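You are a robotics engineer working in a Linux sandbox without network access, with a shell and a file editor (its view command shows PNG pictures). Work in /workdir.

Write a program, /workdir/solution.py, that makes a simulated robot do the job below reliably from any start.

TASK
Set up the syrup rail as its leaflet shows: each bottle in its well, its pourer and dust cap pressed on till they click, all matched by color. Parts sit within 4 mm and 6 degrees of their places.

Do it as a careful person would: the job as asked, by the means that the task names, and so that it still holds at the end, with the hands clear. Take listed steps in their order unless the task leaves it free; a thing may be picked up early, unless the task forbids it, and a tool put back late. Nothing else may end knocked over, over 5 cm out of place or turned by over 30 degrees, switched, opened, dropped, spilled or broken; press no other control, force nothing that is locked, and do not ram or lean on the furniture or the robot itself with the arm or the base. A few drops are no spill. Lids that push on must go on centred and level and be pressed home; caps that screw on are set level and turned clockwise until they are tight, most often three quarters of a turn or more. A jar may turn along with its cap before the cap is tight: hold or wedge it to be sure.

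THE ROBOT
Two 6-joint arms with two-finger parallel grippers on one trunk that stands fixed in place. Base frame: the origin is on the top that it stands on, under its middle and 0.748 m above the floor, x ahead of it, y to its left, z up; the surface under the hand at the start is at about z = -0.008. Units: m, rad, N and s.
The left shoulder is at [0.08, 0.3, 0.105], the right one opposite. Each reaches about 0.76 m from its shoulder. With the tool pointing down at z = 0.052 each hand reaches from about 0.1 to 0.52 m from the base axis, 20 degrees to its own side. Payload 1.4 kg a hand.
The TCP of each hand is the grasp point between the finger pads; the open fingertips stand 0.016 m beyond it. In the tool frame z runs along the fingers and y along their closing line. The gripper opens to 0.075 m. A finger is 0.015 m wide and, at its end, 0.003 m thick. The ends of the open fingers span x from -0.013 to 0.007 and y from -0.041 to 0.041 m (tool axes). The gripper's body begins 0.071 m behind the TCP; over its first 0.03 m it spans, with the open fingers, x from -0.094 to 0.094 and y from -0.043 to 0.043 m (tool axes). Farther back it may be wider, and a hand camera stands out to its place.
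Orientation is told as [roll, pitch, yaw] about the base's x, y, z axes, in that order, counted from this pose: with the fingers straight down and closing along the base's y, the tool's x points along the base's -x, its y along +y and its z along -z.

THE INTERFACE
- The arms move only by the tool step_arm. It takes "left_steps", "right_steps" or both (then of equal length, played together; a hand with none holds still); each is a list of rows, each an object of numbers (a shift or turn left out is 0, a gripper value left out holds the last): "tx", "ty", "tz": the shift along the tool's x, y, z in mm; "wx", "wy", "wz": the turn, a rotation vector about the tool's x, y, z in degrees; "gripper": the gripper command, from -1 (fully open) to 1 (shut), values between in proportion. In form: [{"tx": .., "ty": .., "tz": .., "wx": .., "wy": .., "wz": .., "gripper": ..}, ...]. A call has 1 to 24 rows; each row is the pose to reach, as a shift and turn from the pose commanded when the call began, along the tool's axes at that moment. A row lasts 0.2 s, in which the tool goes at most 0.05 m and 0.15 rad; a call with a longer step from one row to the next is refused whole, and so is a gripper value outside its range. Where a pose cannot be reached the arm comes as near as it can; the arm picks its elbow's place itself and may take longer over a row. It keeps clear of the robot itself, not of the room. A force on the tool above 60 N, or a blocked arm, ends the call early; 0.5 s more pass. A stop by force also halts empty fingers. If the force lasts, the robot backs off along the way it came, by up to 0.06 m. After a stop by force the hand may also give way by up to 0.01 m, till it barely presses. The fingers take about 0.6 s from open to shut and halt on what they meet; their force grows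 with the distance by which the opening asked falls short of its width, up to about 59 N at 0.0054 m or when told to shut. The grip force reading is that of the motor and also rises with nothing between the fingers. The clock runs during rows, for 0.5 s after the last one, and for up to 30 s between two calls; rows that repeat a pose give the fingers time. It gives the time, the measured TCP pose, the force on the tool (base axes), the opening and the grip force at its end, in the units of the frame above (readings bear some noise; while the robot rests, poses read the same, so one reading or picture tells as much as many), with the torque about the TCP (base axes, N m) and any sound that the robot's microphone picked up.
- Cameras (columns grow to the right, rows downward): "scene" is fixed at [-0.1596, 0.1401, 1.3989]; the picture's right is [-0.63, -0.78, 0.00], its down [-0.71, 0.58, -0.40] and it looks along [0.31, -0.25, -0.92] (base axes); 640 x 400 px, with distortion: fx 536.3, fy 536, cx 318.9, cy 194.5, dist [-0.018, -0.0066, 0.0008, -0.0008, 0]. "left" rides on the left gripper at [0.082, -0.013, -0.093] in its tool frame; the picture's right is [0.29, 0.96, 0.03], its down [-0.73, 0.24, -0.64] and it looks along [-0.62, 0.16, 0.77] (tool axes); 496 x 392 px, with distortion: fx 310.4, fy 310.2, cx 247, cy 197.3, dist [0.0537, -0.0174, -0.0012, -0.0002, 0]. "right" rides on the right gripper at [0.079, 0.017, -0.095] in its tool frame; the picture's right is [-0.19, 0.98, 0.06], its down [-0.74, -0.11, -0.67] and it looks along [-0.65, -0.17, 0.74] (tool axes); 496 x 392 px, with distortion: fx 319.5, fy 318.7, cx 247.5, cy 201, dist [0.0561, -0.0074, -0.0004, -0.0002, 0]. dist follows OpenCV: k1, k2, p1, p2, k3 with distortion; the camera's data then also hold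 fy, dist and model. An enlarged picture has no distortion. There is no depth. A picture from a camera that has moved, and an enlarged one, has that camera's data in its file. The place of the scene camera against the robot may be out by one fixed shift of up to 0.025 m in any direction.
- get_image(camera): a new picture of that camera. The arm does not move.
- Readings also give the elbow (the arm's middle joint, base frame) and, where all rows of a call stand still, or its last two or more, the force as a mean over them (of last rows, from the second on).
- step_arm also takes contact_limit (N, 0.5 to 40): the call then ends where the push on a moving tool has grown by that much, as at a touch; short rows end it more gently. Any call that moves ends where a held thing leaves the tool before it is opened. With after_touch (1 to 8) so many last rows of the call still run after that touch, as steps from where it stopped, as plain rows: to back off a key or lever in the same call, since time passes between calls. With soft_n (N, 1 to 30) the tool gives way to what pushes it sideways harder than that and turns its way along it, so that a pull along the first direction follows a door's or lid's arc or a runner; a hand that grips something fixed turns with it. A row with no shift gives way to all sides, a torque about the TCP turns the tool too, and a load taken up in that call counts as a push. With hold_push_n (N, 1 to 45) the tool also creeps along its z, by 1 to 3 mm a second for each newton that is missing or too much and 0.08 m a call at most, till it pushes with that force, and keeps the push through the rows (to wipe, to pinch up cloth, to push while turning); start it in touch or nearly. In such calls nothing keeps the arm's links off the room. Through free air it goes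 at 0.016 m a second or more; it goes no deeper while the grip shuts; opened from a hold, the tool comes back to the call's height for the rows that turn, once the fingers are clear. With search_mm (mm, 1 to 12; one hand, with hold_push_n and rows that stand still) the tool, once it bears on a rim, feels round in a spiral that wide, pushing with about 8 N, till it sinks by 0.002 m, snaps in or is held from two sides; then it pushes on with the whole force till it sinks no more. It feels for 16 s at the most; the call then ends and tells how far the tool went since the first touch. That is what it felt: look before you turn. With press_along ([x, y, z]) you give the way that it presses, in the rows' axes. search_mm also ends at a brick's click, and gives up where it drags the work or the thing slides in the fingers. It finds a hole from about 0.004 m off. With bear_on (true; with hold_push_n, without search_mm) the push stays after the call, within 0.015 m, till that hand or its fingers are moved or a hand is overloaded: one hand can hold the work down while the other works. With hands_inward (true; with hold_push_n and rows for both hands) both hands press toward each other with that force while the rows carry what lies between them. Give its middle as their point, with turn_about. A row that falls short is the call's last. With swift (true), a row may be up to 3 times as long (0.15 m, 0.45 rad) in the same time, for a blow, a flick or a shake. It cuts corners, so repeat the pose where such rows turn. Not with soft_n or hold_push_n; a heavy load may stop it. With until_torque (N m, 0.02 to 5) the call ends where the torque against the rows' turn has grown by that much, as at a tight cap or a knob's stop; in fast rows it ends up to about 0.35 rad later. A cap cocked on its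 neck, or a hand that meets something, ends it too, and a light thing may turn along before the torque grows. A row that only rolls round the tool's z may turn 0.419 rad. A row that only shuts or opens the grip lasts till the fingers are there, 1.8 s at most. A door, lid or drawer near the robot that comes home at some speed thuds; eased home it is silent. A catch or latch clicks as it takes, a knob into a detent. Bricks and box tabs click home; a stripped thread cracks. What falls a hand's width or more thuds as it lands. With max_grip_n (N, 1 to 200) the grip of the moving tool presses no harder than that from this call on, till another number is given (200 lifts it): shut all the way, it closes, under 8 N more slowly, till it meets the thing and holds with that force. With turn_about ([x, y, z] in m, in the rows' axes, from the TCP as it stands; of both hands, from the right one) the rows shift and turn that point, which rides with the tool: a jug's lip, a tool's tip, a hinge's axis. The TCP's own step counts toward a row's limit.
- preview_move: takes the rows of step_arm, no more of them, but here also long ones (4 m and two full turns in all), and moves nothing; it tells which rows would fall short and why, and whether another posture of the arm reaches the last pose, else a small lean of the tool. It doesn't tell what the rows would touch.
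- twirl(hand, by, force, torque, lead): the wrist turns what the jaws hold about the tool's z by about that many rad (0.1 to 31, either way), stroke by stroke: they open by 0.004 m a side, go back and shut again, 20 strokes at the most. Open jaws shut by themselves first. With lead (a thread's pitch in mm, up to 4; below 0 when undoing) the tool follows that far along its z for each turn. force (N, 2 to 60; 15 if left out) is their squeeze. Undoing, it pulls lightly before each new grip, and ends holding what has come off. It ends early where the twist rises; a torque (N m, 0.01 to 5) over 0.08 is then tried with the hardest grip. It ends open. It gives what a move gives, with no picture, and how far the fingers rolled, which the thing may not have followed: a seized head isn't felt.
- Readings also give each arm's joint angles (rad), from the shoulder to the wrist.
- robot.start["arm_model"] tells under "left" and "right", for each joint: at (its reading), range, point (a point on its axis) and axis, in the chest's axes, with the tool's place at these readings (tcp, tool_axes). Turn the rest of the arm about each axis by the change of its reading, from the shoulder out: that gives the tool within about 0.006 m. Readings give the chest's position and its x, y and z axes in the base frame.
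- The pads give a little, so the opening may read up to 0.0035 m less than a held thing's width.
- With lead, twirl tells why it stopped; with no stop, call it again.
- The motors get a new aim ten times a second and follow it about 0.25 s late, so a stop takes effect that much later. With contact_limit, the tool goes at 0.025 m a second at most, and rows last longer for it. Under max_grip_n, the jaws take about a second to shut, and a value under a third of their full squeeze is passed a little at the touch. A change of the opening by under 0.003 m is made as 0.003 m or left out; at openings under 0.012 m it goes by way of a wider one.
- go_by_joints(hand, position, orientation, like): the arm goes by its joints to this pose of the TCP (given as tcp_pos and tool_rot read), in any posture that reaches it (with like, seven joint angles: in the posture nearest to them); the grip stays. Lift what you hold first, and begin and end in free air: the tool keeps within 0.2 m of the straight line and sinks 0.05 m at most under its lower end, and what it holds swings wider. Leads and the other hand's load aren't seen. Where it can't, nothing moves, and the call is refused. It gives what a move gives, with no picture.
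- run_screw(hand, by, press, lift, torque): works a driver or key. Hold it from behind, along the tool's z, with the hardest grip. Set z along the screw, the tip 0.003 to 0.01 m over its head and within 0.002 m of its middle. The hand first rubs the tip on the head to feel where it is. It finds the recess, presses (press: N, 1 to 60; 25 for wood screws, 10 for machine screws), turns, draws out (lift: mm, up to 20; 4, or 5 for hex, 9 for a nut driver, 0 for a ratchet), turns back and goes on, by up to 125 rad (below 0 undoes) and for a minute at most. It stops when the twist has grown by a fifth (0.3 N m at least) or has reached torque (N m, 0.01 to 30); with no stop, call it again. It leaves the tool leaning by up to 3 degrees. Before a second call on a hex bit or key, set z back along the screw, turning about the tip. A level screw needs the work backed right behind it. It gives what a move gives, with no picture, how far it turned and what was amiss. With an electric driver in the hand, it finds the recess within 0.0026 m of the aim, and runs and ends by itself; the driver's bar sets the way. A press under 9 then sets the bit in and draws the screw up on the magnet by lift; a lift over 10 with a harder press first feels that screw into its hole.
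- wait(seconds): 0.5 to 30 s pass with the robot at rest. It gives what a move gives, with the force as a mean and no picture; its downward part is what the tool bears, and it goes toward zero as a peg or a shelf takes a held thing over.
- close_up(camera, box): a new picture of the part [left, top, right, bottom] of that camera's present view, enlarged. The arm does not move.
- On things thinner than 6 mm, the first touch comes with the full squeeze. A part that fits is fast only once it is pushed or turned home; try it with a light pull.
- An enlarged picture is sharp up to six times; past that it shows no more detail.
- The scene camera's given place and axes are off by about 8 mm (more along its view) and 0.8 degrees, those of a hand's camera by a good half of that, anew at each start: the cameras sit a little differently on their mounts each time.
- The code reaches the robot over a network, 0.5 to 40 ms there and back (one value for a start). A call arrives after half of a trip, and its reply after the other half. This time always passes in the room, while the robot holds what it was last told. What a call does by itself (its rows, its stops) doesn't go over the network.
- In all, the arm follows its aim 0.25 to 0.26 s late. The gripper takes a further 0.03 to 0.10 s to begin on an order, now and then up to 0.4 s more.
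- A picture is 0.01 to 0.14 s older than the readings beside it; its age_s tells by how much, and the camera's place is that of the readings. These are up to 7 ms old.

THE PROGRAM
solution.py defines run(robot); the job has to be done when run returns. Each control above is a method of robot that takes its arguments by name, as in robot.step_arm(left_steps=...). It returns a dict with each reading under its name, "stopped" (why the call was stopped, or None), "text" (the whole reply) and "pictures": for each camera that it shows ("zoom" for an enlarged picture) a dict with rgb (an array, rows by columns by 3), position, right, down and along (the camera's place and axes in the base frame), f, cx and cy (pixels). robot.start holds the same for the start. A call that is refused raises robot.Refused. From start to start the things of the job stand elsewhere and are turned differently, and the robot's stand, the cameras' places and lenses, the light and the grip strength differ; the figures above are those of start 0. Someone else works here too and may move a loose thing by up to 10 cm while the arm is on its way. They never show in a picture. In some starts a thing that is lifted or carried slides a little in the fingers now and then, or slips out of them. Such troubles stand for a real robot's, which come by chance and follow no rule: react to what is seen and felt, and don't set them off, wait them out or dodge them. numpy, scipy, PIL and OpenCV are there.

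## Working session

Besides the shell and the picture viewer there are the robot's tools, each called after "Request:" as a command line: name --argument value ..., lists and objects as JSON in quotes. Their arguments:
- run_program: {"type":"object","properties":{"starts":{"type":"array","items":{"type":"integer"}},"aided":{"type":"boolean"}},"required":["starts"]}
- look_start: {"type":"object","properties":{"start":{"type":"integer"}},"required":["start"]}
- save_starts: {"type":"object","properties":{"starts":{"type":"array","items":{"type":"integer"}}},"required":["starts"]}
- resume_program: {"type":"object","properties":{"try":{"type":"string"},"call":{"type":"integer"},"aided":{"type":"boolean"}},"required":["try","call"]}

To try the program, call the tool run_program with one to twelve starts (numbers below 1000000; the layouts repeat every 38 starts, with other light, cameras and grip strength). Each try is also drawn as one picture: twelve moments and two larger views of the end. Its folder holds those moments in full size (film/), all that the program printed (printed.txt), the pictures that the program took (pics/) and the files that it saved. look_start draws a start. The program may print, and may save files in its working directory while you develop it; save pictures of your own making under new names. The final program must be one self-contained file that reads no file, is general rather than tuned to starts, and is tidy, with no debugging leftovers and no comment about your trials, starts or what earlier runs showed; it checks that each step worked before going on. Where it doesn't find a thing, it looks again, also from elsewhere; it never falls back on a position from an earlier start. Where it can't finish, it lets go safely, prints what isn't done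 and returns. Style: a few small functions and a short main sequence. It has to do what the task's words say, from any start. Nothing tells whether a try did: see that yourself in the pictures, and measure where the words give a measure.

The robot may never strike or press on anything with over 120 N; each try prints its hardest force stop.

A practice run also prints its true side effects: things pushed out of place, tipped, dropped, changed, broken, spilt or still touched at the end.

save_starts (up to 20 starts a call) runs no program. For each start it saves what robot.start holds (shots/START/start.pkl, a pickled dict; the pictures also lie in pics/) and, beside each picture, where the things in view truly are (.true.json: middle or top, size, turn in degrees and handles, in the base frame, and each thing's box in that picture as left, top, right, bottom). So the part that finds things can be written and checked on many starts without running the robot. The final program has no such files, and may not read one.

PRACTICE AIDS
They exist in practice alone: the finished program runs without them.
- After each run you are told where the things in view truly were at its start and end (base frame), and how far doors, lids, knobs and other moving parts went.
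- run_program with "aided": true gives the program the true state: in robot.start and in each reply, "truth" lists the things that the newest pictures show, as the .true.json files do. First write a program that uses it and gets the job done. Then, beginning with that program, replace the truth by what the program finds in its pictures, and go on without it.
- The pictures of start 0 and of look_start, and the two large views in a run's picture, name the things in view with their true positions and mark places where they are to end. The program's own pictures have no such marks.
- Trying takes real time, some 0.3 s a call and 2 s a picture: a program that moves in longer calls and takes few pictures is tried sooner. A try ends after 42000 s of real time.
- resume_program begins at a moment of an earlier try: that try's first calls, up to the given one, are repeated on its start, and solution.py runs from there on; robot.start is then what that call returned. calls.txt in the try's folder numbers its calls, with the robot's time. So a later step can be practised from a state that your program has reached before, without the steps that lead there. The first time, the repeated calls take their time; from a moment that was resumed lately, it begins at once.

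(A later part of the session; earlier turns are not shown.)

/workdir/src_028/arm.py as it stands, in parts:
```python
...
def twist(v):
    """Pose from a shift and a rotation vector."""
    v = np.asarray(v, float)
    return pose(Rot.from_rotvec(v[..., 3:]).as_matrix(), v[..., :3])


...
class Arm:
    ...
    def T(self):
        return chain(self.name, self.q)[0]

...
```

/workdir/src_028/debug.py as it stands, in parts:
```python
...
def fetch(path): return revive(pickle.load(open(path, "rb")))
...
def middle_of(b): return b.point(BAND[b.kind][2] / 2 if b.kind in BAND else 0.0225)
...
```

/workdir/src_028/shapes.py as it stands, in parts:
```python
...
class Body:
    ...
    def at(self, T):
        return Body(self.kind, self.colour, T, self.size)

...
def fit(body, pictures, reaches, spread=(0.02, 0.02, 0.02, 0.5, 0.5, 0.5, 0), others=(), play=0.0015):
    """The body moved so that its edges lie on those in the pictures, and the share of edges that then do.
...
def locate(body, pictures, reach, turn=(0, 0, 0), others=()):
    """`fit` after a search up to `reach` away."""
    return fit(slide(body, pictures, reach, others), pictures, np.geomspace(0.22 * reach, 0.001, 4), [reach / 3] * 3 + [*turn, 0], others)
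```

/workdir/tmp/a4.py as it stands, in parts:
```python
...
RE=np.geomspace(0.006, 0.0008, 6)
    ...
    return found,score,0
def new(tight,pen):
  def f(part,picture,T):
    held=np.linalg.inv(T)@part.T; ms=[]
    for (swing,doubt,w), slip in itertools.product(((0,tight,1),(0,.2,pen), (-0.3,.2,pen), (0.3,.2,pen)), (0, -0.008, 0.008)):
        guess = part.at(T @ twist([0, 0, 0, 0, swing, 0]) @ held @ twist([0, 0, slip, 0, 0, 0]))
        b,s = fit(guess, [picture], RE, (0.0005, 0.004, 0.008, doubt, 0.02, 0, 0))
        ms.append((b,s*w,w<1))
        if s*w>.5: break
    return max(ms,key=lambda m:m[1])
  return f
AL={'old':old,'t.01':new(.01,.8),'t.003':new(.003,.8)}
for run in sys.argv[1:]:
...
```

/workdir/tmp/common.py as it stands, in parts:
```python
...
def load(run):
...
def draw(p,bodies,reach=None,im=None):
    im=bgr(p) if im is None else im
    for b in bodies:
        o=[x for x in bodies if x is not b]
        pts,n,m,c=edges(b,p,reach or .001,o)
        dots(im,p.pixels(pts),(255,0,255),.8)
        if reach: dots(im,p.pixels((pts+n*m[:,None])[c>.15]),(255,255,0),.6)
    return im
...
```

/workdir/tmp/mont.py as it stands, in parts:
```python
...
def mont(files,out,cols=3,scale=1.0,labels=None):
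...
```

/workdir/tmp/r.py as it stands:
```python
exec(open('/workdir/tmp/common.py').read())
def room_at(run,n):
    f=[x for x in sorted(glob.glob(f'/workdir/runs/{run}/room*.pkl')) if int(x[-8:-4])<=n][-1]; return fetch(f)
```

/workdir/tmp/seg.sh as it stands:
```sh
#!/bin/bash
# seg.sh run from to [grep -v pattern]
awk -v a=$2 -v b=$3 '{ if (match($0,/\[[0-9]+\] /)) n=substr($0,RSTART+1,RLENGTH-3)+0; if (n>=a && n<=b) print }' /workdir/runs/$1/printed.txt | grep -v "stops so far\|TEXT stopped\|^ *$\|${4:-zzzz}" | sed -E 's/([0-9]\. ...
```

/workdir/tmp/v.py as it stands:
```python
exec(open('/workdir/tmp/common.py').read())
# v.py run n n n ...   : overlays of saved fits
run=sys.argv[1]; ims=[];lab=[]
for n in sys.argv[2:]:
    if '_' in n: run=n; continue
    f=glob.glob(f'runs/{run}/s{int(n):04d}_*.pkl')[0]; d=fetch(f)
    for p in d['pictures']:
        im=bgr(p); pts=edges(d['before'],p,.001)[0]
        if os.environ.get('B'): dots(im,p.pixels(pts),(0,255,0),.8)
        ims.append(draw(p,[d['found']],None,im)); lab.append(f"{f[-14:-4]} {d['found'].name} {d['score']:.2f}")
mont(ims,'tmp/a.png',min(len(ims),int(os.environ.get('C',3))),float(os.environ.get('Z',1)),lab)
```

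View /workdir/tmp/a.png

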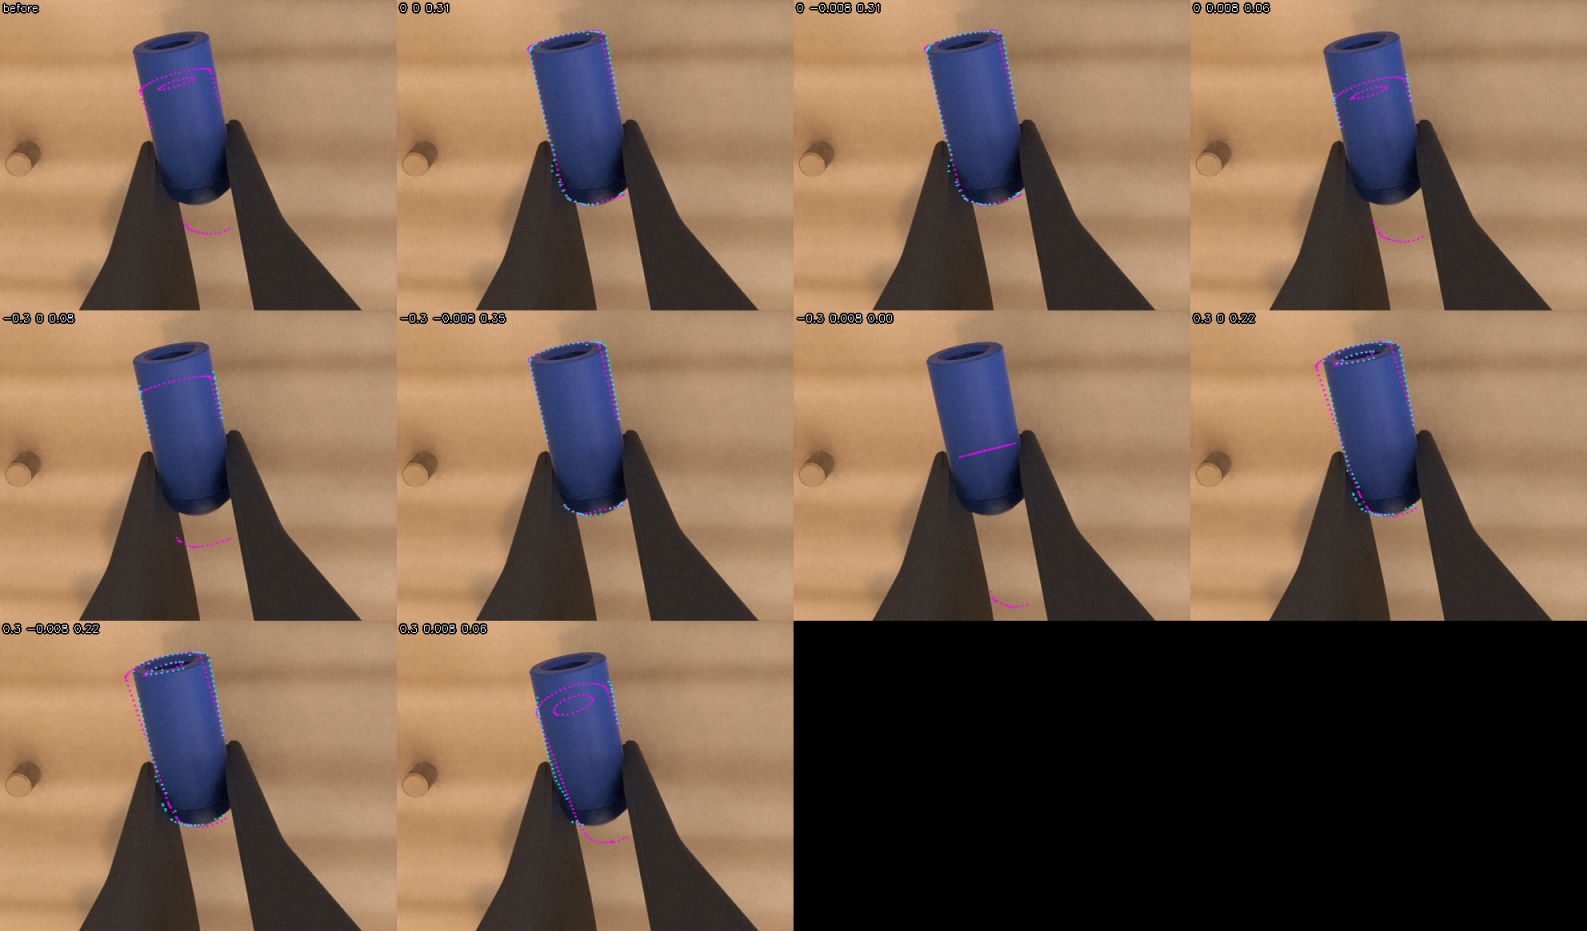

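```bash
cd /workdir && python - <<'E'
s=open('tmp/a4.py').read()
s=s.replace("def new(tight,pen):","def new(tight,pen,lat,turn):").replace("(0.0005, 0.004, 0.008, doubt, 0.02, 0, 0)","(lat, 0.004, 0.008, doubt, turn, 0, 0)")
s=s.replace("AL={'old':old,'t.01':new(.01,.8),'t.003':new(.003,.8)}","""
def one(doubt,lat,turn,stop,pen):
  def f(part,picture,T):
    held=np.linalg.inv(T)@part.T; ms=[]
    for swing, slip in itertools.product((0,-.2,.2,-.4,.4), (0, -0.008, 0.008)):
        guess = part.at(T @ twist([0, 0, 0, 0, swing, 0]) @ held @ twist([0, 0, slip, 0, 0, 0]))
        b,s = fit(guess, [picture], RE, (lat, 0.004, 0.008, doubt, turn, 0, 0))
        w=1-pen*np.linalg.norm(np.cross(b.T[:3,2],part.T[:3,2]))
        ms.append((b,s*w,swing!=0))
        if s*w>stop: break
    return max(ms,key=lambda m:m[1])
  return f
AL={'A':one(.03,.0015,.03,.45,.7),'B':one(.06,.0015,.05,.45,.7),'C':one(.03,.003,.06,.45,.7)}""")
open('tmp/a4.py','w').write(s)
E
(python tmp/a4.py 026 > tmp/o26.txt & python tmp/a4.py 028 > tmp/o28.txt; wait) ; grep "^(" tmp/o26.txt | grep "fwd\|tilt"; grep "^(" tmp/o28.txt| grep "fwd\|tilt"; grep -h "sw[123]\|^15:1277\|^0:1317" tmp/o2[68].txt
```

```text
('cap', 'A', 'fwd') 27 mean -0.1 sd 1.6 med -0.3 mad 1.5 [-3.8 -2.1 -1.7  1.6  1.7  4.7]
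('cap', 'A', 'tilt') 27 mean -0.6 sd 0.9 med -0.7 mad 1.1 [-1.9 -1.9 -1.8  0.6  0.9  1. ]
('cap', 'B', 'fwd') 27 mean -0.2 sd 1.6 med -0.3 mad 1.4 [-3.8 -2.1 -1.8  1.5  1.8  4.7]
('cap', 'B', 'tilt') 27 mean -0.7 sd 1.0 med -0.9 mad 0.9 [-1.9 -1.8 -1.7  1.   1.   2.3]
('cap', 'C', 'fwd') 27 mean -0.2 sd 1.6 med -0.3 mad 1.4 [-3.8 -2.1 -1.8  1.6  1.7  4.7]
('cap', 'C', 'tilt') 27 mean -0.6 sd 1.0 med -0.6 mad 1.0 [-1.9 -1.9 -1.8  0.9  1.1  1.9]
('pourer', 'A', 'fwd') 32 mean -1.4 sd 1.2 med -1.6 mad 1.3 [-4.3 -3.3 -2.9  0.3  0.3  0.6]
('pourer', 'A', 'tilt') 32 mean -0.5 sd 0.8 med -0.6 mad 0.5 [-2.5 -2.  -1.8  0.3  0.7  2.4]
('pourer', 'B', 'fwd') 32 mean -1.4 sd 1.3 med -1.4 mad 1.5 [-4.3 -3.4 -3.2  0.3  0.5  0.7]
('pourer', 'B', 'tilt') 32 mean -0.5 sd 0.8 med -0.5 mad 0.5 [-3.7 -1.5 -1.3  0.5  0.8  1.1]
('pourer', 'C', 'fwd') 32 mean -1.4 sd 1.2 med -1.6 mad 1.3 [-4.3 -3.3 -3.   0.3  0.3  0.6]
('pourer', 'C', 'tilt') 32 mean -0.6 sd 0.8 med -0.6 mad 0.6 [-2.6 -2.5 -2.   0.3  0.7  0.8]
('cap', 'A', 'fwd') 39 mean -0.6 sd 1.1 med -0.7 mad 1.0 [-2.7 -2.3 -2.1  1.   1.2  3.2]
('cap', 'A', 'tilt') 39 mean 0.0 sd 1.9 med -0.2 mad 0.8 [-2.4 -1.9 -1.9  1.9  2.3 10.4]
('cap', 'B', 'fwd') 39 mean -0.6 sd 1.1 med -0.7 mad 0.9 [-2.7 -2.3 -2.1  1.   1.1  3.2]
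('cap', 'B', 'tilt') 39 mean -0.0 sd 1.8 med -0.3 mad 1.0 [-3.5 -2.5 -2.5  2.8  3.   7.4]
('cap', 'C', 'fwd') 39 mean -0.6 sd 1.1 med -0.7 mad 0.9 [-2.7 -2.4 -2.1  1.   1.1  3.2]
('cap', 'C', 'tilt') 39 mean 0.7 sd 3.1 med -0.1 mad 1.0 [-2.3 -1.9 -1.8 10.2 10.5 11.9]
('pourer', 'A', 'fwd') 36 mean -2.0 sd 1.0 med -2.1 mad 1.0 [-4.  -3.4 -3.3 -0.5 -0.1  0.2]
('pourer', 'A', 'tilt') 36 mean -0.3 sd 0.6 med -0.5 mad 0.3 [-1.  -0.9 -0.9  1.   1.   1.1]
('pourer', 'B', 'fwd') 36 mean -2.0 sd 1.0 med -2.1 mad 1.0 [-4.  -3.4 -3.3 -0.5 -0.1  0.5]
('pourer', 'B', 'tilt') 36 mean -0.2 sd 0.8 med -0.5 mad 0.4 [-1.  -0.9 -0.9  1.2  1.4  2.1]
('pourer', 'C', 'fwd') 36 mean -2.0 sd 1.0 med -2.1 mad 1.0 [-4.  -3.4 -3.3 -0.5 -0.1  0.3]
('pourer', 'C', 'tilt') 36 mean -0.3 sd 0.6 med -0.5 mad 0.3 [-1.  -0.9 -0.9  1.   1.2  1.3]
11:0756 b p true 1 A s0.41 sw0 f -2.1 t 0.2 | B s0.40 sw1 f -2.1 t 0.1 | C s0.41 sw0 f -2.1 t 0.2
19:0651 r p true 2 A s0.34 sw0 f -1.9 t 0.2 | B s0.45 sw2 f -1.6 t 2.2 | C s0.34 sw0 f -1.9 t 0.2
19:0709 y p true 5 A s0.37 sw0 f -0.9 t 3.0 | B s0.42 sw2 f -0.7 t 4.2 | C s0.38 sw0 f -0.9 t 3.0
19:0771 b p true 1 A s0.55 sw0 f -0.4 t 0.2 | B s0.55 sw1 f -0.4 t 0.2 | C s0.55 sw0 f -0.4 t 0.2
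19:0834 g p true 1 A s0.36 sw0 f -1.5 t 1.3 | B s0.40 sw1 f -1.3 t 0.6 | C s0.36 sw0 f -1.5 t 1.2
2:0659 r p true 3 A s0.31 sw0 f -0.7 t 0.5 | B s0.36 sw2 f  0.5 t 4.1 | C s0.31 sw0 f -0.8 t 0.4
2:0832 b p true 1 A s0.52 sw0 f -0.3 t 0.4 | B s0.52 sw1 f -0.3 t 0.4 | C s0.52 sw0 f -0.3 t 0.4
30:0521 g p true 4 A s0.34 sw0 f -1.8 t 3.3 | B s0.38 sw1 f -3.2 t 0.3 | C s0.34 sw0 f -2.5 t 1.5
30:0781 b p true 2 A s0.33 sw0 f -0.7 t 1.9 | B s0.34 sw1 f -0.6 t 2.5 | C s0.35 sw0 f -0.6 t 2.3
4:0527 g p true 2 A s0.29 sw0 f -1.4 t 4.4 | B s0.29 sw1 f -0.7 t 1.7 | C s0.30 sw0 f -0.9 t 2.8
4:0850 b p true 1 A s0.42 sw0 f -0.1 t 1.0 | B s0.42 sw1 f -0.1 t 1.0 | C s0.42 sw0 f -0.1 t 1.0
7:0857 b p true 0 A s0.39 sw0 f -2.5 t 0.2 | B s0.39 sw1 f -2.8 t 0.2 | C s0.39 sw0 f -2.5 t 0.2
0:1317 b c true 5 A s0.22 sw1 f -1.1 t 4.9 | B s0.24 sw1 f -1.1 t 1.5 | C s0.18 sw2 f -0.9 t16.9
10:0572 r p true 1 A s0.41 sw0 f -2.7 t 0.3 | B s0.41 sw1 f -2.8 t 0.2 | C s0.41 sw0 f -2.7 t 0.3
10:1149 y c true 2 A s0.25 sw0 f -1.3 t 0.9 | B s0.19 sw1 f -1.1 t 9.4 | C s0.22 sw1 f -0.9 t12.2
10:1345 g c true 1 A s0.25 sw0 f -1.9 t 0.8 | B s0.22 sw2 f -2.1 t 0.9 | C s0.19 sw2 f -2.1 t 1.6
12:1174 r c true 1 A s0.26 sw1 f -1.7 t11.4 | B s0.28 sw0 f -1.7 t 2.3 | C s0.26 sw1 f -1.7 t11.5
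15:1277 b c true 17 A s0.51 sw0 f -0.2 t15.9 | B s0.51 sw0 f -0.1 t18.8 | C s0.51 sw0 f -0.2 t16.2
3:0600 y p true 1 A s0.41 sw0 f  0.2 t 0.4 | B s0.40 sw1 f  0.5 t 1.5 | C s0.40 sw0 f  0.3 t 0.4
6:1243 g c true 2 A s0.30 sw0 f -1.8 t 3.9 | B s0.26 sw2 f -1.8 t 4.1 | C s0.30 sw0 f -1.9 t 4.0
```

```bash
cd /workdir && cat > tmp/a6.py <<'E'
exec(open('/workdir/tmp/r.py').read())
ims=[];lab=[]
for t in sys.argv[1:]:
    r,n=t.split(':'); d=fetch(glob.glob(f'runs/028_start{r}/s{int(n):04d}_*')[0]); p=d['pictures'][0]
    ims.append(draw(p,[d['found']],.001)); lab.append(f"{t} {d['score']:.2f}")
mont(ims,'tmp/a.png',3,1,lab)
E
python tmp/a6.py 12:1173 10:1148 0:1316 10:1344 6:1242 15:1456
```

```text
(no output)
```

View /workdir/tmp/a.png

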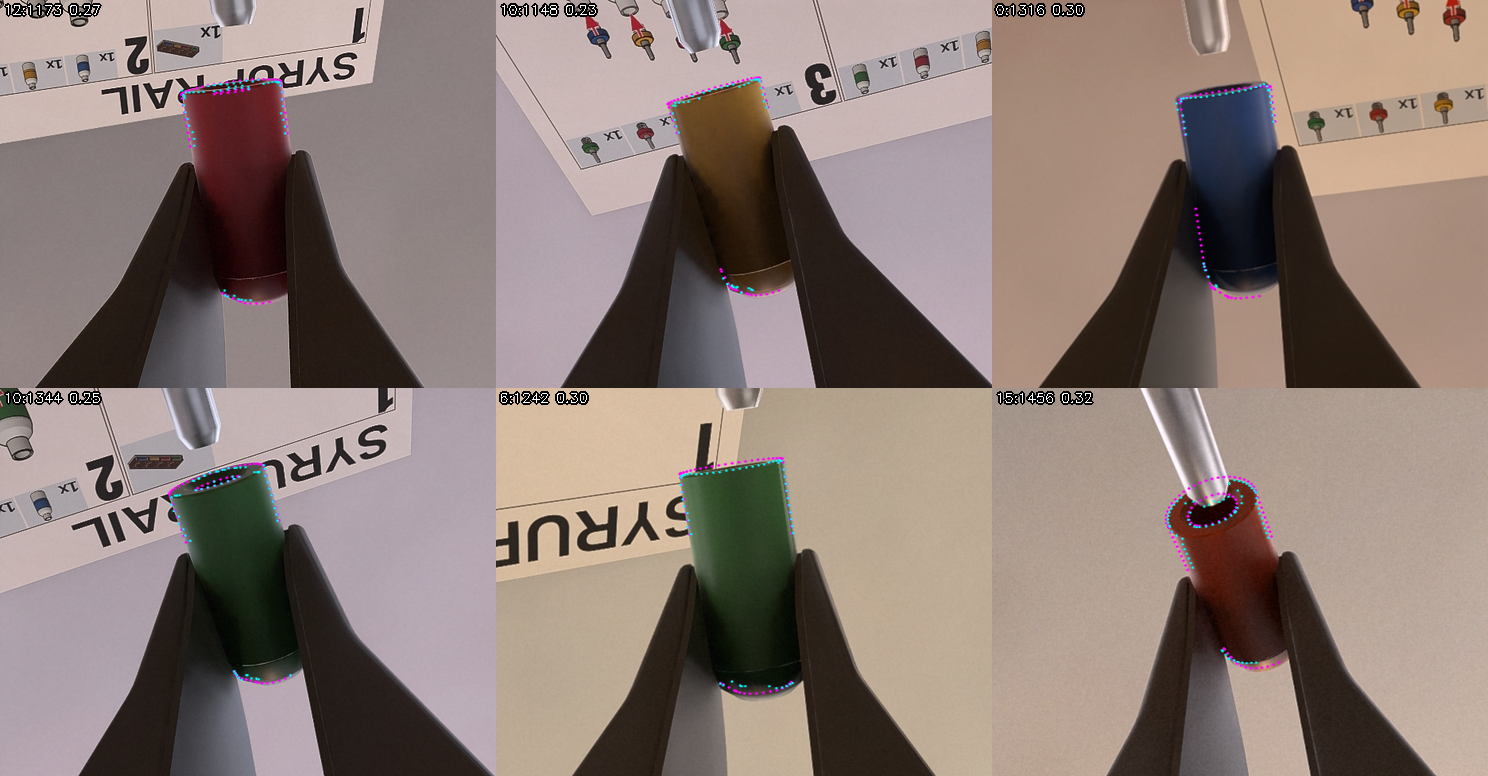

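```bash
cd /workdir && python - <<'E'
s=open('tmp/a4.py').read()
s=s.replace("(0,-.2,.2,-.4,.4)","(0,-.25,.25)").replace("w=1-pen*np.linalg.norm(np.cross(b.T[:3,2],part.T[:3,2]))","w=min(pen*np.linalg.norm(b.T[:3,2]-part.T[:3,2]),.15)").replace("ms.append((b,s*w,swing!=0))","ms.append((b,s-w,swing!=0))").replace("if s*w>stop","if s-w>stop")
s=s.replace("AL={'A':one(.03,.0015,.03,.45,.7),'B':one(.06,.0015,.05,.45,.7),'C':one(.03,.003,.06,.45,.7)}","AL={'A':one(.03,.0015,.03,.9,.8),'B':one(.015,.0015,.03,.9,.8)}")
open('tmp/a4.py','w').write(s)
E
(python tmp/a4.py 026 > tmp/o26.txt & python tmp/a4.py 028 > tmp/o28.txt; wait) ; grep "^(" tmp/o26.txt | grep "fwd\|tilt"; grep "^(" tmp/o28.txt| grep "fwd\|tilt"; grep -h "^15:1277\|^0:1317\|^12:1174\|10:1149" tmp/o2[68].txt; cat > tmp/a7.py <<'E'
exec(open('/workdir/tmp/r.py').read())
for f in sorted(glob.glob('runs/02[68]*/s*_aim.pkl')+glob.glob('runs/02[68]*/s*_hover.pkl')):
    d=fetch(f); b=d['before']; P=d['pictures']; reach,turn=(.006,(0,0,0)) if 'aim' in f else (.008,(.03,.03,0))
    a,s=locate(b,P,reach,turn); c,t=fit(b,P,np.geomspace(0.22 * reach, 0.001, 4), [reach / 3] * 3 + [*turn, 0])
    dd=np.linalg.norm(middle_of(a)-middle_of(c))*1000
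    if (t>s+.02 and dd>1.5) or s<.2: print(f[5:],b.name,'slide %.2f stay %.2f apart %.1f'%(s,t,dd),(middle_of(a)-middle_of(b))*1000)
E
python tmp/a7.py
```

```text
('cap', 'A', 'fwd') 27 mean -0.1 sd 1.6 med -0.3 mad 1.6 [-3.8 -2.1 -1.7  1.6  1.7  4.7]
('cap', 'A', 'tilt') 27 mean -0.7 sd 0.8 med -0.7 mad 1.0 [-1.9 -1.9 -1.8  0.6  0.9  1. ]
('cap', 'B', 'fwd') 27 mean -0.1 sd 1.6 med -0.3 mad 1.6 [-3.7 -2.1 -1.7  1.7  1.9  4.7]
('cap', 'B', 'tilt') 27 mean -0.2 sd 0.9 med -0.2 mad 0.8 [-1.9 -1.6 -1.5  1.2  1.2  1.4]
('pourer', 'A', 'fwd') 32 mean -1.4 sd 1.2 med -1.6 mad 1.3 [-4.3 -3.3 -2.9  0.3  0.3  0.6]
('pourer', 'A', 'tilt') 32 mean -0.5 sd 0.8 med -0.5 mad 0.5 [-2.5 -2.  -1.8  0.2  0.7  2.4]
('pourer', 'B', 'fwd') 32 mean -1.4 sd 1.2 med -1.7 mad 1.4 [-4.6 -3.3 -2.9  0.3  0.3  0.6]
('pourer', 'B', 'tilt') 32 mean -0.3 sd 0.8 med -0.5 mad 0.6 [-1.7 -1.5 -1.1  0.3  0.7  3.4]
('cap', 'A', 'fwd') 39 mean -0.6 sd 1.1 med -0.7 mad 1.0 [-2.7 -2.3 -2.1  1.   1.2  3.2]
('cap', 'A', 'tilt') 39 mean -0.3 sd 0.9 med -0.2 mad 0.7 [-2.4 -1.9 -1.8  0.9  1.9  2.3]
('cap', 'B', 'fwd') 39 mean -0.6 sd 1.1 med -0.7 mad 1.0 [-2.7 -2.3 -2.1  1.   1.5  3.1]
('cap', 'B', 'tilt') 39 mean -0.0 sd 0.9 med -0.1 mad 0.9 [-1.8 -1.7 -1.6  1.5  1.9  2.5]
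('pourer', 'A', 'fwd') 36 mean -2.0 sd 1.0 med -2.1 mad 1.0 [-4.  -3.4 -3.3 -0.5 -0.1  0.2]
('pourer', 'A', 'tilt') 36 mean -0.3 sd 0.6 med -0.5 mad 0.3 [-1.  -0.9 -0.9  1.   1.   1.1]
('pourer', 'B', 'fwd') 36 mean -2.0 sd 1.0 med -2.1 mad 1.0 [-4.  -3.4 -3.3 -0.5 -0.1  0.3]
('pourer', 'B', 'tilt') 36 mean -0.4 sd 0.5 med -0.5 mad 0.3 [-1.  -0.9 -0.9  0.8  0.9  1.1]
0:1317 b c true 5 A s0.25 sw0 f -0.9 t 5.2 | B s0.24 sw0 f -1.0 t 5.2
10:1149 y c true 2 A s0.25 sw0 f -1.3 t 0.9 | B s0.23 sw0 f -1.2 t 1.1
12:1174 r c true 1 A s0.23 sw0 f -1.7 t 0.3 | B s0.22 sw0 f -1.7 t 0.8
15:1277 b c true 17 A s0.51 sw0 f -0.2 t15.9 | B s0.49 sw0 f -0.1 t15.4
026_start11/s0497_aim.pkl green bottle slide 0.18 stay 0.18 apart 0.1 [-0.64 -0.74  0.21]
026_start11/s0597_aim.pkl red bottle slide 0.19 stay 0.11 apart 1.3 [-0.54  1.26  0.3 ]
026_start11/s0695_aim.pkl yellow bottle slide 0.21 stay 0.28 apart 1.5 [0.74 0.38 2.8 ]
026_start13/s0632_aim.pkl yellow bottle slide 0.20 stay 0.21 apart 0.2 [-0.43  0.39 -0.36]
026_start13/s1108_aim.pkl red pourer slide 0.29 stay 0.33 apart 4.3 [1.39 2.2  0.52]
026_start13/s1235_aim.pkl blue pourer slide 0.19 stay 0.21 apart 2.1 [1.81 1.68 0.61]
026_start2/s0890_aim.pkl green pourer slide 0.30 stay 0.32 apart 2.5 [-2.28 -1.32  0.79]
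026_start20/s0530_aim.pkl green bottle slide 0.19 stay 0.19 apart 0.1 [ 0.59  0.61 -0.18]
026_start20/s0635_hover.pkl yellow pourer slide 0.37 stay 0.42 apart 2.6 [ 2.01  0.26 -1.06]
026_start20/s0695_aim.pkl yellow bottle slide 0.20 stay 0.23 apart 1.6 [-1.01  0.17 -0.91]
026_start30/s0350_hover.pkl yellow bottle slide 0.20 stay 0.21 apart 0.3 [ 0.45 -1.32  1.92]
026_start30/s0778_aim.pkl blue bottle slide 0.20 stay 0.13 apart 2.5 [ 1.94 -0.54 -2.23]
026_start30/s1047_hover.pkl red cap slide 0.05 stay 0.00 apart 4.9 [-3.72  1.   -3.19]
026_start30/s1220_hover.pkl red cap slide 0.02 stay 0.02 apart 0.2 [0.06 1.21 0.  ]
026_start30/s1230_hover.pkl red cap slide 0.01 stay 0.01 apart 1.6 [-0.44  0.8  -0.36]
026_start30/s1240_hover.pkl red cap slide 0.02 stay 0.02 apart 0.5 [0.07 1.21 0.03]
026_start30/s1250_hover.pkl red cap slide 0.01 stay 0.01 apart 1.8 [-0.73  1.23 -0.79]
026_start30/s1260_hover.pkl red cap slide 0.02 stay 0.02 apart 0.1 [0.03 0.62 0.  ]
026_start4/s1323_aim.pkl blue pourer slide 0.27 stay 0.40 apart 5.1 [-2.26 -0.18 -4.98]
026_start7/s0599_aim.pkl green bottle slide 0.19 stay 0.19 apart 1.1 [-0.43 -0.86 -0.29]
026_start7/s0854_aim.pkl blue bottle slide 0.18 stay 0.19 apart 0.5 [-0.84  0.13 -0.2 ]
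028_start0/s0514_hover.pkl yellow pourer slide 0.00 stay 0.00 apart 0.8 [ 0.23 -0.82 -0.06]
028_start0/s1157_aim.pkl yellow pourer slide 0.16 stay 0.20 apart 2.1 [ 2.39 -0.24 -1.46]
028_start0/s1160_aim.pkl yellow pourer slide 0.22 stay 0.28 apart 1.7 [ 1.81 -0.26 -0.24]
028_start0/s1228_hover.pkl blue cap slide 0.49 stay 0.51 apart 1.7 [ 3.39 -1.17 -1.21]
028_start10/s1146_aim.pkl yellow pourer slide 0.35 stay 0.45 apart 2.0 [ 1.33 -0.76  0.31]
028_start10/s1149_aim.pkl yellow pourer slide 0.20 stay 0.24 apart 0.3 [ 0.64  0.33 -0.6 ]
028_start10/s1247_aim.pkl blue pourer slide 0.21 stay 0.29 apart 2.4 [ 1.24  1.31 -1.31]
028_start10/s1250_aim.pkl blue pourer slide 0.22 stay 0.29 apart 1.9 [1.66 1.86 0.76]
028_start14/s0996_aim.pkl red pourer slide 0.23 stay 0.27 apart 4.4 [-0.24  1.26 -4.08]
028_start14/s1159_aim.pkl blue pourer slide 0.35 stay 0.38 apart 2.9 [ 2.26  1.75 -1.91]
028_start15/s0443_hover.pkl blue bottle slide 0.33 stay 0.36 apart 2.8 [ 2.12 -1.35 -2.15]
028_start15/s0559_hover.pkl green pourer slide 0.00 stay 0.00 apart 0.0 [-0.07  0.08 -0.14]
028_start15/s0642_aim.pkl red bottle slide 0.20 stay 0.20 apart 0.2 [ 0.83 -0.51  0.38]
028_start15/s0814_hover.pkl green pourer slide 0.11 stay 0.01 apart 8.1 [ 0.57 -8.07 -0.2 ]
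028_start15/s1339_hover.pkl blue cap slide 0.03 stay 0.01 apart 9.1 [-6.12 -4.84 -5.59]
028_start15/s1501_hover.pkl red cap slide 0.03 stay 0.01 apart 6.5 [ 0.43 -6.37 -0.93]
028_start15/s1781_aim.pkl red pourer slide 0.24 stay 0.30 apart 3.0 [-0.   -0.74 -2.61]
028_start3/s0541_aim.pkl red bottle slide 0.21 stay 0.29 apart 2.1 [ 0.56  1.48 -0.55]
028_start5/s0599_hover.pkl yellow pourer slide 0.27 stay 0.35 apart 3.2 [ 1.97  0.12 -3.15]
028_start5/s0619_aim.pkl yellow bottle slide 0.39 stay 0.43 apart 2.3 [ 1.98  1.21 -1.19]
028_start5/s0833_aim.pkl red pourer slide 0.16 stay 0.53 apart 8.8 [ 0.54  2.86 -7.16]
028_start5/s0874_hover.pkl red cap slide 0.06 stay 0.06 apart 1.4 [-0.67 -3.   -1.16]
028_start5/s0993_aim.pkl yellow pourer slide 0.22 stay 0.27 apart 2.9 [ 1.33 -2.08 -1.16]
028_start5/s1087_aim.pkl blue pourer slide 0.44 stay 0.47 apart 2.0 [ 0.03 -2.03  0.61]
028_start6/s1063_hover.pkl blue cap slide 0.00 stay 0.00 apart 0.0 [ 0.   -0.02  0.  ]
028_start6/s1144_aim.pkl blue pourer slide 0.35 stay 0.49 apart 4.6 [ 4.24  1.72 -1.76]
028_start9/s0916_aim.pkl green bottle slide 0.13 stay 0.13 apart 1.2 [ 2.41  0.09 -0.3 ]
028_start9/s0919_aim.pkl green bottle slide 0.15 stay 0.11 apart 1.3 [-0.64 -1.84  0.57]
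```

```bash
cd /workdir && for f in runs/028*/printed.txt; do grep -B8 "TROUBLE the fingers missed" $f | grep -v "^--" | sed -E "s/^/${f:14:2} /; s/([0-9]\.[0-9])[0-9]+/\1/g; s/  +/ /g" | grep -v inspect | cut -c1-190 | awk '/nudge/{l=$0; n++; next} /hover/{h=$0; next} /at grip/{print h; if(n)print l" x"n; n=0} !/TROUBLE|set down|held|TEXT|pressed|after/{print}'; done
```

```text
10 994 STOP None [ 0.8 -0.5 2.5 0.0 2.3 0.3] [ 0.8 -0.4 2.6 0.4 2.1 0.3]
10 1014 [729] MOVE blue pourer right cost 4.6 tilt -90 (0.0, 0.0) lying -> [ 0.1 -0.0 0.0]
10 1034 [737] hover blue pourer 0.3 moved [-0.3 -1. -0.1] 0.3° err [-2.1 -3.2 -2.7]
10 1036 at grip [ 0.2 -1.3 -0.0]
10 1037 width 8.8 6.3 59.5
10 1060 [754] MOVE blue pourer right cost 5.3 tilt -80 (0.0, 0.0) lying -> [0.1 0.0 0.0 ]
10 1080 [762] hover blue pourer 0.4 moved [ 1. -1.7 -0.6] 0.6° err [-1. -4.5 -4.1]
10 1083 at grip [-0.1 0.2 1.0]
10 1084 width 9.7 6.3 59.7
10 1107 [780] MOVE blue pourer right cost 3.3 tilt -90 (0.0, 0.0) lying -> [ 0.2 -0.1 0.0 ]
10 1126 [789] hover blue pourer 0.4 moved [ 0.4 -0.2 -0.4] 0.2° err [-2. -2.5 -3. ]
10 1129 at grip [-0.0 0.7 -0.7]
10 1130 width 8.6 6.3 58.5
10 1153 [807] MOVE blue pourer right cost 3.5 tilt -90 (0.0, 0.0) lying -> [ 0.2 -0.0 0.0 ]
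10 1167 [816] hover blue pourer 0.3 moved [ 0.9 -1.9 -1.6] 0.1° err [-2.4 -4.6 -3.7]
10 1170 at grip [-0.0 0.7 0.2]
10 1171 width 8.4 6.3 59.0
12 1220 [920] MOVE red cap right cost 1.9 tilt 55 (0.0, 0.0) lying -> seat
12 1231 [929] hover red cap 0.6 moved [ 0.2 -0.2 -0. ] 0.1° err [-6.4 1.4 -2.4]
12 1236 nudge False 4.0 [ 3.3 -11.8 1.0 3.2 -1.2 -3.1 ] [ 0.9 0.7 1.4 1.2 2.0 -1.0] [ -6. -24. -21. -6. -18. -9. 8. 21. 8. 9. 14. 12.] x3
12 1236 at grip [-0.9 -0.0 3.9]
12 1236 width 27.7 14.4 0.1
15 906 [678] MOVE yellow pourer right cost 3.5 tilt 90 (0.0, 0.0) lying -> [ 0.1 -0.0 0.0]
15 923 [688] hover yellow pourer 0.5 moved [-0.3 -2.2 -0.1] 0.4° err [ 0.8 4. -2.6]
15 926 nudge False 7.8 [ -0.2 -1.2 29.6 -14.4 3.2 1.3] [-0.2 0.7 1.2 1.1 1.5 -0.4] [ -25. -3. -109. 18. 3. -24. -10. 48. -59. 43. 28. -1.] x1
15 926 at grip [-4.6 -1.3 -6.2]
15 926 width 17.8 6.1 0.1
15 1703 [1216] MOVE yellow cap right cost 19.1 tilt -85 (0.0, 0.0) lying -> [ 0.2 -0.1 -0.0]
15 1734 [1228] hover yellow cap 0.7 moved [ 0.2 -0.4 0.1] 0.3° err [-1.8 0.3 0.3]
15 1737 nudge False 12.0 [-17.0 -19.4 9.6 37.6 23.8 -6.3] [ 0.2 0.2 2.1 0.8 1.0 -0.1] [ -9. -9. -6. -13. 7. -19. 5. 17. 28. 7. 36. 6.] x1
15 1737 at grip [-9.4 4.5 5.9]
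15 1737 width 26.5 13.4 0.1sed: -e expression #1, char 8: unknown option to 's'
sed: -e expression #1, char 8: unknown option to 's'
sed: -e expression #1, char 8: unknown option to 's'
sed: -e expression #1, char 8: unknown option to 's'
sed: -e expression #1, char 8: unknown option to 's'
sed: -e expression #1, char 8: unknown option to 's'
```

```bash
cd /workdir && for s in 0 6 9; do f=runs/028_start$s/printed.txt; grep -B8 "TROUBLE the fingers missed" $f | grep -v "^--" | sed -E "s/^/$s /; s/([0-9]\.[0-9])[0-9]+/\1/g; s/  +/ /g" | grep -v inspect | cut -c1-190 | awk '/nudge/{l=$0; n++; next} /hover/{h=$0; next} /at grip/{print h; if(n)print l" x"n; n=0} !/TROUBLE|set down|held|TEXT|pressed|after/{print}'; done; bash tmp/seg.sh 028_start15 670 690;  bash tmp/seg.sh 028_start15 1190 1230; python tmp/v.py 028_start10 737 816 028_start15 686 688 1228 028_start12 929
```

```text
0 606 [482] MOVE red pourer right cost 3.7 tilt 120 (0.0, 0.0) lying -> [0.1 0.0 0.0]
0 619 [491] hover red pourer 0.6 moved [ 0.1 -0. -0.2] 0.5° err [-0.5 3.9 -0.5]
0 625 nudge False 4.0 [ 1.0 -3.3 11.0 0.6 -2.2 -3.1 ] [-0.2 0.0 2.1 1.0 2.0 1.5] [-11. -21. -18. -11. -15. -16. 6. 10. 17. 17. 13. 11.] x1
0 625 at grip [-1.4 3.4 -1.5]
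0 625 width 28.4 16.2 0.1
0 1690 [1257] MOVE blue cap right cost 2.8 tilt 55 (0.0, 0.0) lying -> seat
0 1702 [1267] hover blue cap 0.5 moved [-0.2 0.3 -1. ] 0.3° err [-2.8 4.8 -2.7]
0 1707 nudge False 4.1 [ 1.8 -7.1 -2.9 17.8 -1.2 2.7] [ 1.3 0.4 1.9 1.1 1.9 -0.6] [-10. -20. -22. -16. -13. -11. 7. 22. 12. 11. 14. 8.] x3
0 1707 at grip [-2.7 -1.4 2.7]
0 1707 width 26.7 13.7 0.1
6 542 [423] MOVE green pourer right cost 3.7 tilt 85 (0.0, 0.0) lying -> seat
6 553 [431] hover green pourer 0.4 moved [ 0.1 -0.8 -0. ] 0.1° err [-16. 3.8 -4.1]
6 558 nudge False 4.5 [-3.3 -3.4 15.9 -2.0 -0.2 2.5] [-0.0 0.7 1.1 1.1 1.6 -1.0] [ -5. -30. -9. -13. -9. -6. 5. 21. 7. 11. 17. 10.] x3
6 558 at grip [-3.0 -2.4 -2.4]
6 558 width 42.0 29.5 0.0
6 802 [629] MOVE yellow pourer right cost 2.7 tilt 20 (0.0, 0.0) up -> seat
6 818 [640] hover yellow pourer 0.5 moved [-0.1 0.6 -0.1] 0.0° err [-12.2 4. 1.2]
6 823 nudge False 4.2 [ 0.5 11.3 -4.0 10.9 1.7 -0.7] [ 1.0 0.5 0.8 1.2 1.5 -0.1] [ -5. -16. -35. -8. -14. -9. 7. 24. 4. 30. 12. 9.] x3
6 823 at grip [-2.5 0.0 -3.4]
6 823 width 42.3 29.5 0.1
6 1392 [1078] MOVE green cap right cost 7.0 tilt 67 (0.0, 0.0) lying -> seat
6 1405 [1087] hover green cap 0.4 moved [-0.2 -1.4 -0.3] 0.4° err [-17.8 5.4 -2.5]
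6 1409 nudge False 2.3 [ 4.1 -4.1 2.2 7.7 0.7 6.2 ] [ 0.2 0.1 2.1 0.9 1.9 -1.0] [-30. -34. -22. -3. -4. -8. -17. 2. 10. 22. 29. 11.] x1
6 1410 at grip [0.8 1.0 1.1 ]
6 1416 width 22.0 15.2 25.5
9 1208 [864] MOVE blue pourer right cost 3.2 tilt -85 (0.0, 0.0) lying -> [0.1 0.0 0.0]
9 1223 [873] hover blue pourer 0.4 moved [ 0.2 -0.2 0.2] 0.1° err [ 9. -2.4 -5.1]
9 1229 nudge False 4.1 [-0.7 2.1 10.7 -2.9 0.3 3.5 ] [-0.7 0.6 1.3 1.1 1.5 0.2] [ -4. -27. -6. -8. -18. -8. 6. 19. 15. 4. 8. 18.] x3
9 1229 at grip [-2.6 0.7 -3.1]
9 1229 width 29.3 17.4 0.0
 906 [674] inspect yellow pourer 0.43 moved [ 1.3 -0.4 3.8] 0.5° err [-0.7 5.1 -2.4]
 906 [678] MOVE yellow pourer right cost 3.5 tilt 90 (0.0, 0.0) lying -> [ 0.1 -0.0 0.0]
 921 [686] hover yellow pourer 0.51 moved [ 2.8 -4. -0. ] 1.8° err [ 1.2 6.1 -2.4]
 923 [688] hover yellow pourer 0.51 moved [-0.3 -2.2 -0.1] 0.4° err [ 0.8 4. -2.6]
 926 nudge False 7.8 [ -0.2 -1.2 29.6 -14.4 3.2 1.3] [-0.2 0.7 1.2 1.1 1.5 -0.4] [ -25. -3. -109. 18. 3. -24. -10. 48. -59. 43. 28. -1.]
 926 at grip [-4.6 -1.3 -6.2]
 926 width 17.8 6.1 0.1
 930 TROUBLE the fingers missed the yellow pourer
 1655 [1190] MOVE red cap right cost 3.8 tilt 85 (0.0, 0.05) lying -> seat
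 1664 [1197] hover red cap 0.56 moved [0.3 1.7 0.8] 0.5° err [-6.9 3.3 1.1]
 1666 [1199] hover red cap 0.56 moved [ 0.4 -0.3 0.5] 0.3° err [-6.5 3. 1.7]
 1666 TEXT right hand out of reach, approached as far as the arm can: row 5 (row 5: the arm would meet the robot's body; short by 0.0 m and 0.0 rad)
 1668 STOP None [ 1.4 0.7 1.2 1.1 1.6 -1.2] [ 1.4 0.7 1.3 1.1 1.6 -1.2]
 1668 TROUBLE the right arm fell short
 1703 [1212] inspect yellow cap 0.43 moved [ 0.6 -4.4 -6.4] 0.9° err [-1.7 0.8 -0.1]
 1703 [1216] MOVE yellow cap right cost 19.1 tilt -85 (0.0, 0.0) lying -> [ 0.2 -0.1 -0.0]
 1732 [1226] hover yellow cap 0.77 moved [-0.2 -0.1 0.4] 0.5° err [-1.9 0.7 0.3]
 1734 [1228] hover yellow cap 0.77 moved [ 0.2 -0.4 0.1] 0.3° err [-1.8 0.3 0.3]
 1737 nudge False 12.0 [-17.0 -19.4 9.6 37.6 23.8 -6.3] [ 0.2 0.2 2.1 0.86 1.0 -0.1] [ -9. -9. -6. -13. 7. -19. 5. 17. 28. 7. 36. 6.]
 1737 at grip [-9.4 4.5 5.9]
 1737 width 26.5 13.4 0.1
 1740 TROUBLE the fingers missed the yellow cap
```

View /workdir/tmp/a.png

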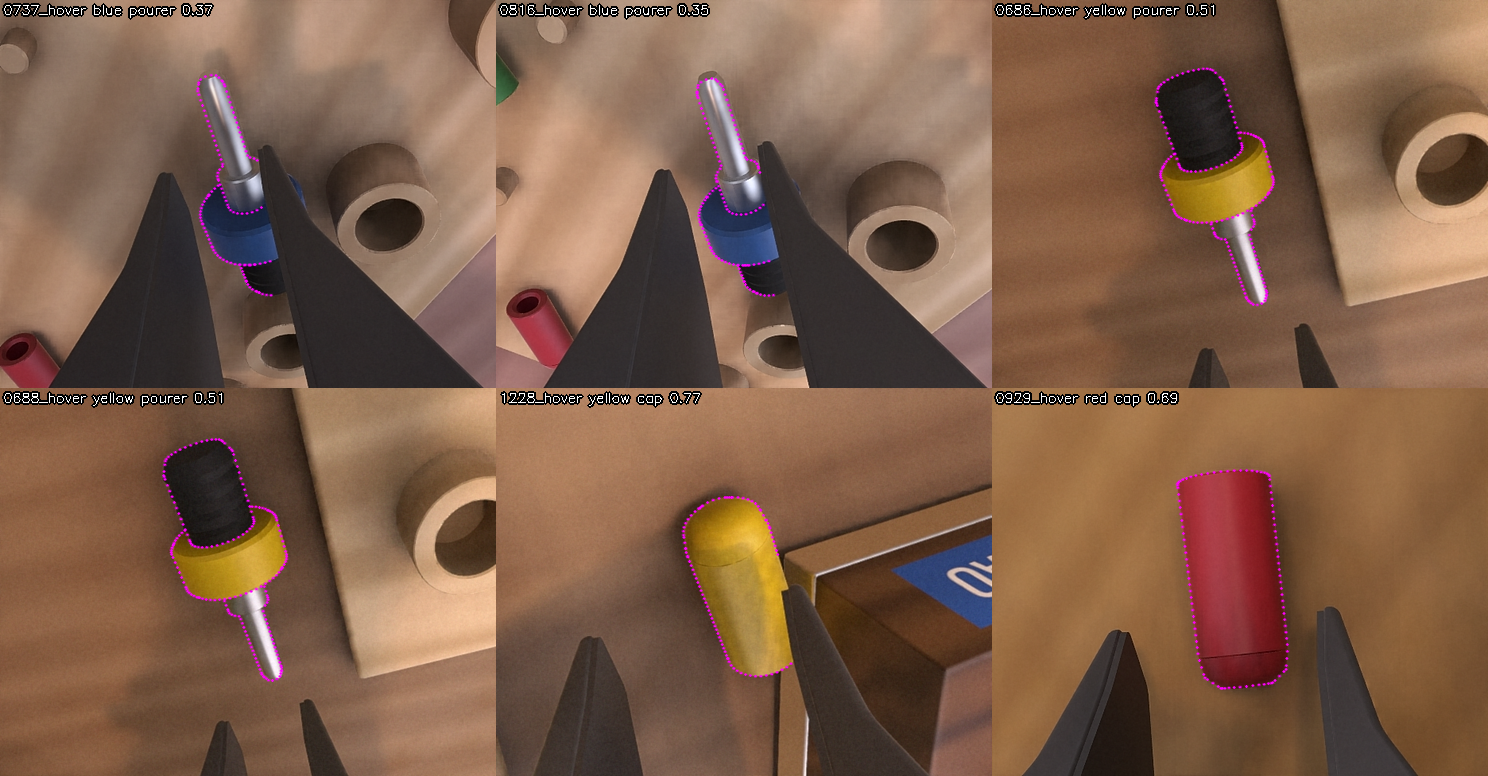

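```bash
cd /workdir && cat tmp/map.py | head -40; python tmp/map.py 028_start15:678; cp tmp/a.png tmp/b.png; python - <<'E'
import sys; sys.path.insert(0,'tmp'); from mont import mont; import cv2,glob,json
ims=[cv2.imread(f) for f in ['shots/15/pics/'+x for x in sorted(__import__('os').listdir('shots/15/pics')) if x.endswith('scene.png')]+sorted(glob.glob('runs/028_start15/film/0[45]*'))]
ims=[cv2.resize(i,(800,500)) for i in ims]+[cv2.resize(cv2.imread('tmp/b.png'),(800,500))]
mont(ims,'tmp/a.png',2,1)
for t in json.load(open(glob.glob('shots/15/pics/*scene.true.json')[0])): print(t)
E
```

```text
exec(open('/workdir/tmp/r.py').read())
def sweep_at(run,n): return fetch([x for x in sorted(glob.glob(f'/workdir/runs/{run}/sweep*.pkl')) if int(x[-8:-4])<=n][-1])
ims=[];lab=[]
for a in sys.argv[1:]:
    run,n=a.split(':'); r=room_at(run,int(n)); pics=sweep_at(run,int(n))
    if os.environ.get('N'):
        r.heaps=find_heaps(pics,r.table,[t for t in r.things.values() if t.colour=='green']); r.bare=clutter(pics,r.table)
    V=[from_above(p,r.table+.01) for p in pics]
    im=(sum(v*s[...,None] for v,s in V)/(sum(s for _,s in V)[...,None]+1e-3))[...,::-1].astype(np.uint8).copy()
    def out(m,c): cv2.drawContours(im,cv2.findContours(m.astype(np.uint8),cv2.RETR_LIST,1)[0],-1,c,1)
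    for h in r.heaps+[r.leaflet]:
        for z in (.02,.13): out(h.distance(GROUND+(r.table+z)*UP)<0,(0,0,255))
    for t in r.things.values():
        for s in t.solids(): out(s.distance(GROUND+s.middle[2]*UP)<0,(255,0,255))
    out(r.bare>.05,(255,255,0))
    ims.append(np.ascontiguousarray(im.transpose(1,0,2)[::-1,::-1])); lab.append(a)
mont(ims,'tmp/a.png',min(2,len(ims)),float(os.environ.get('Z',.85)),lab)
time_s
things
```

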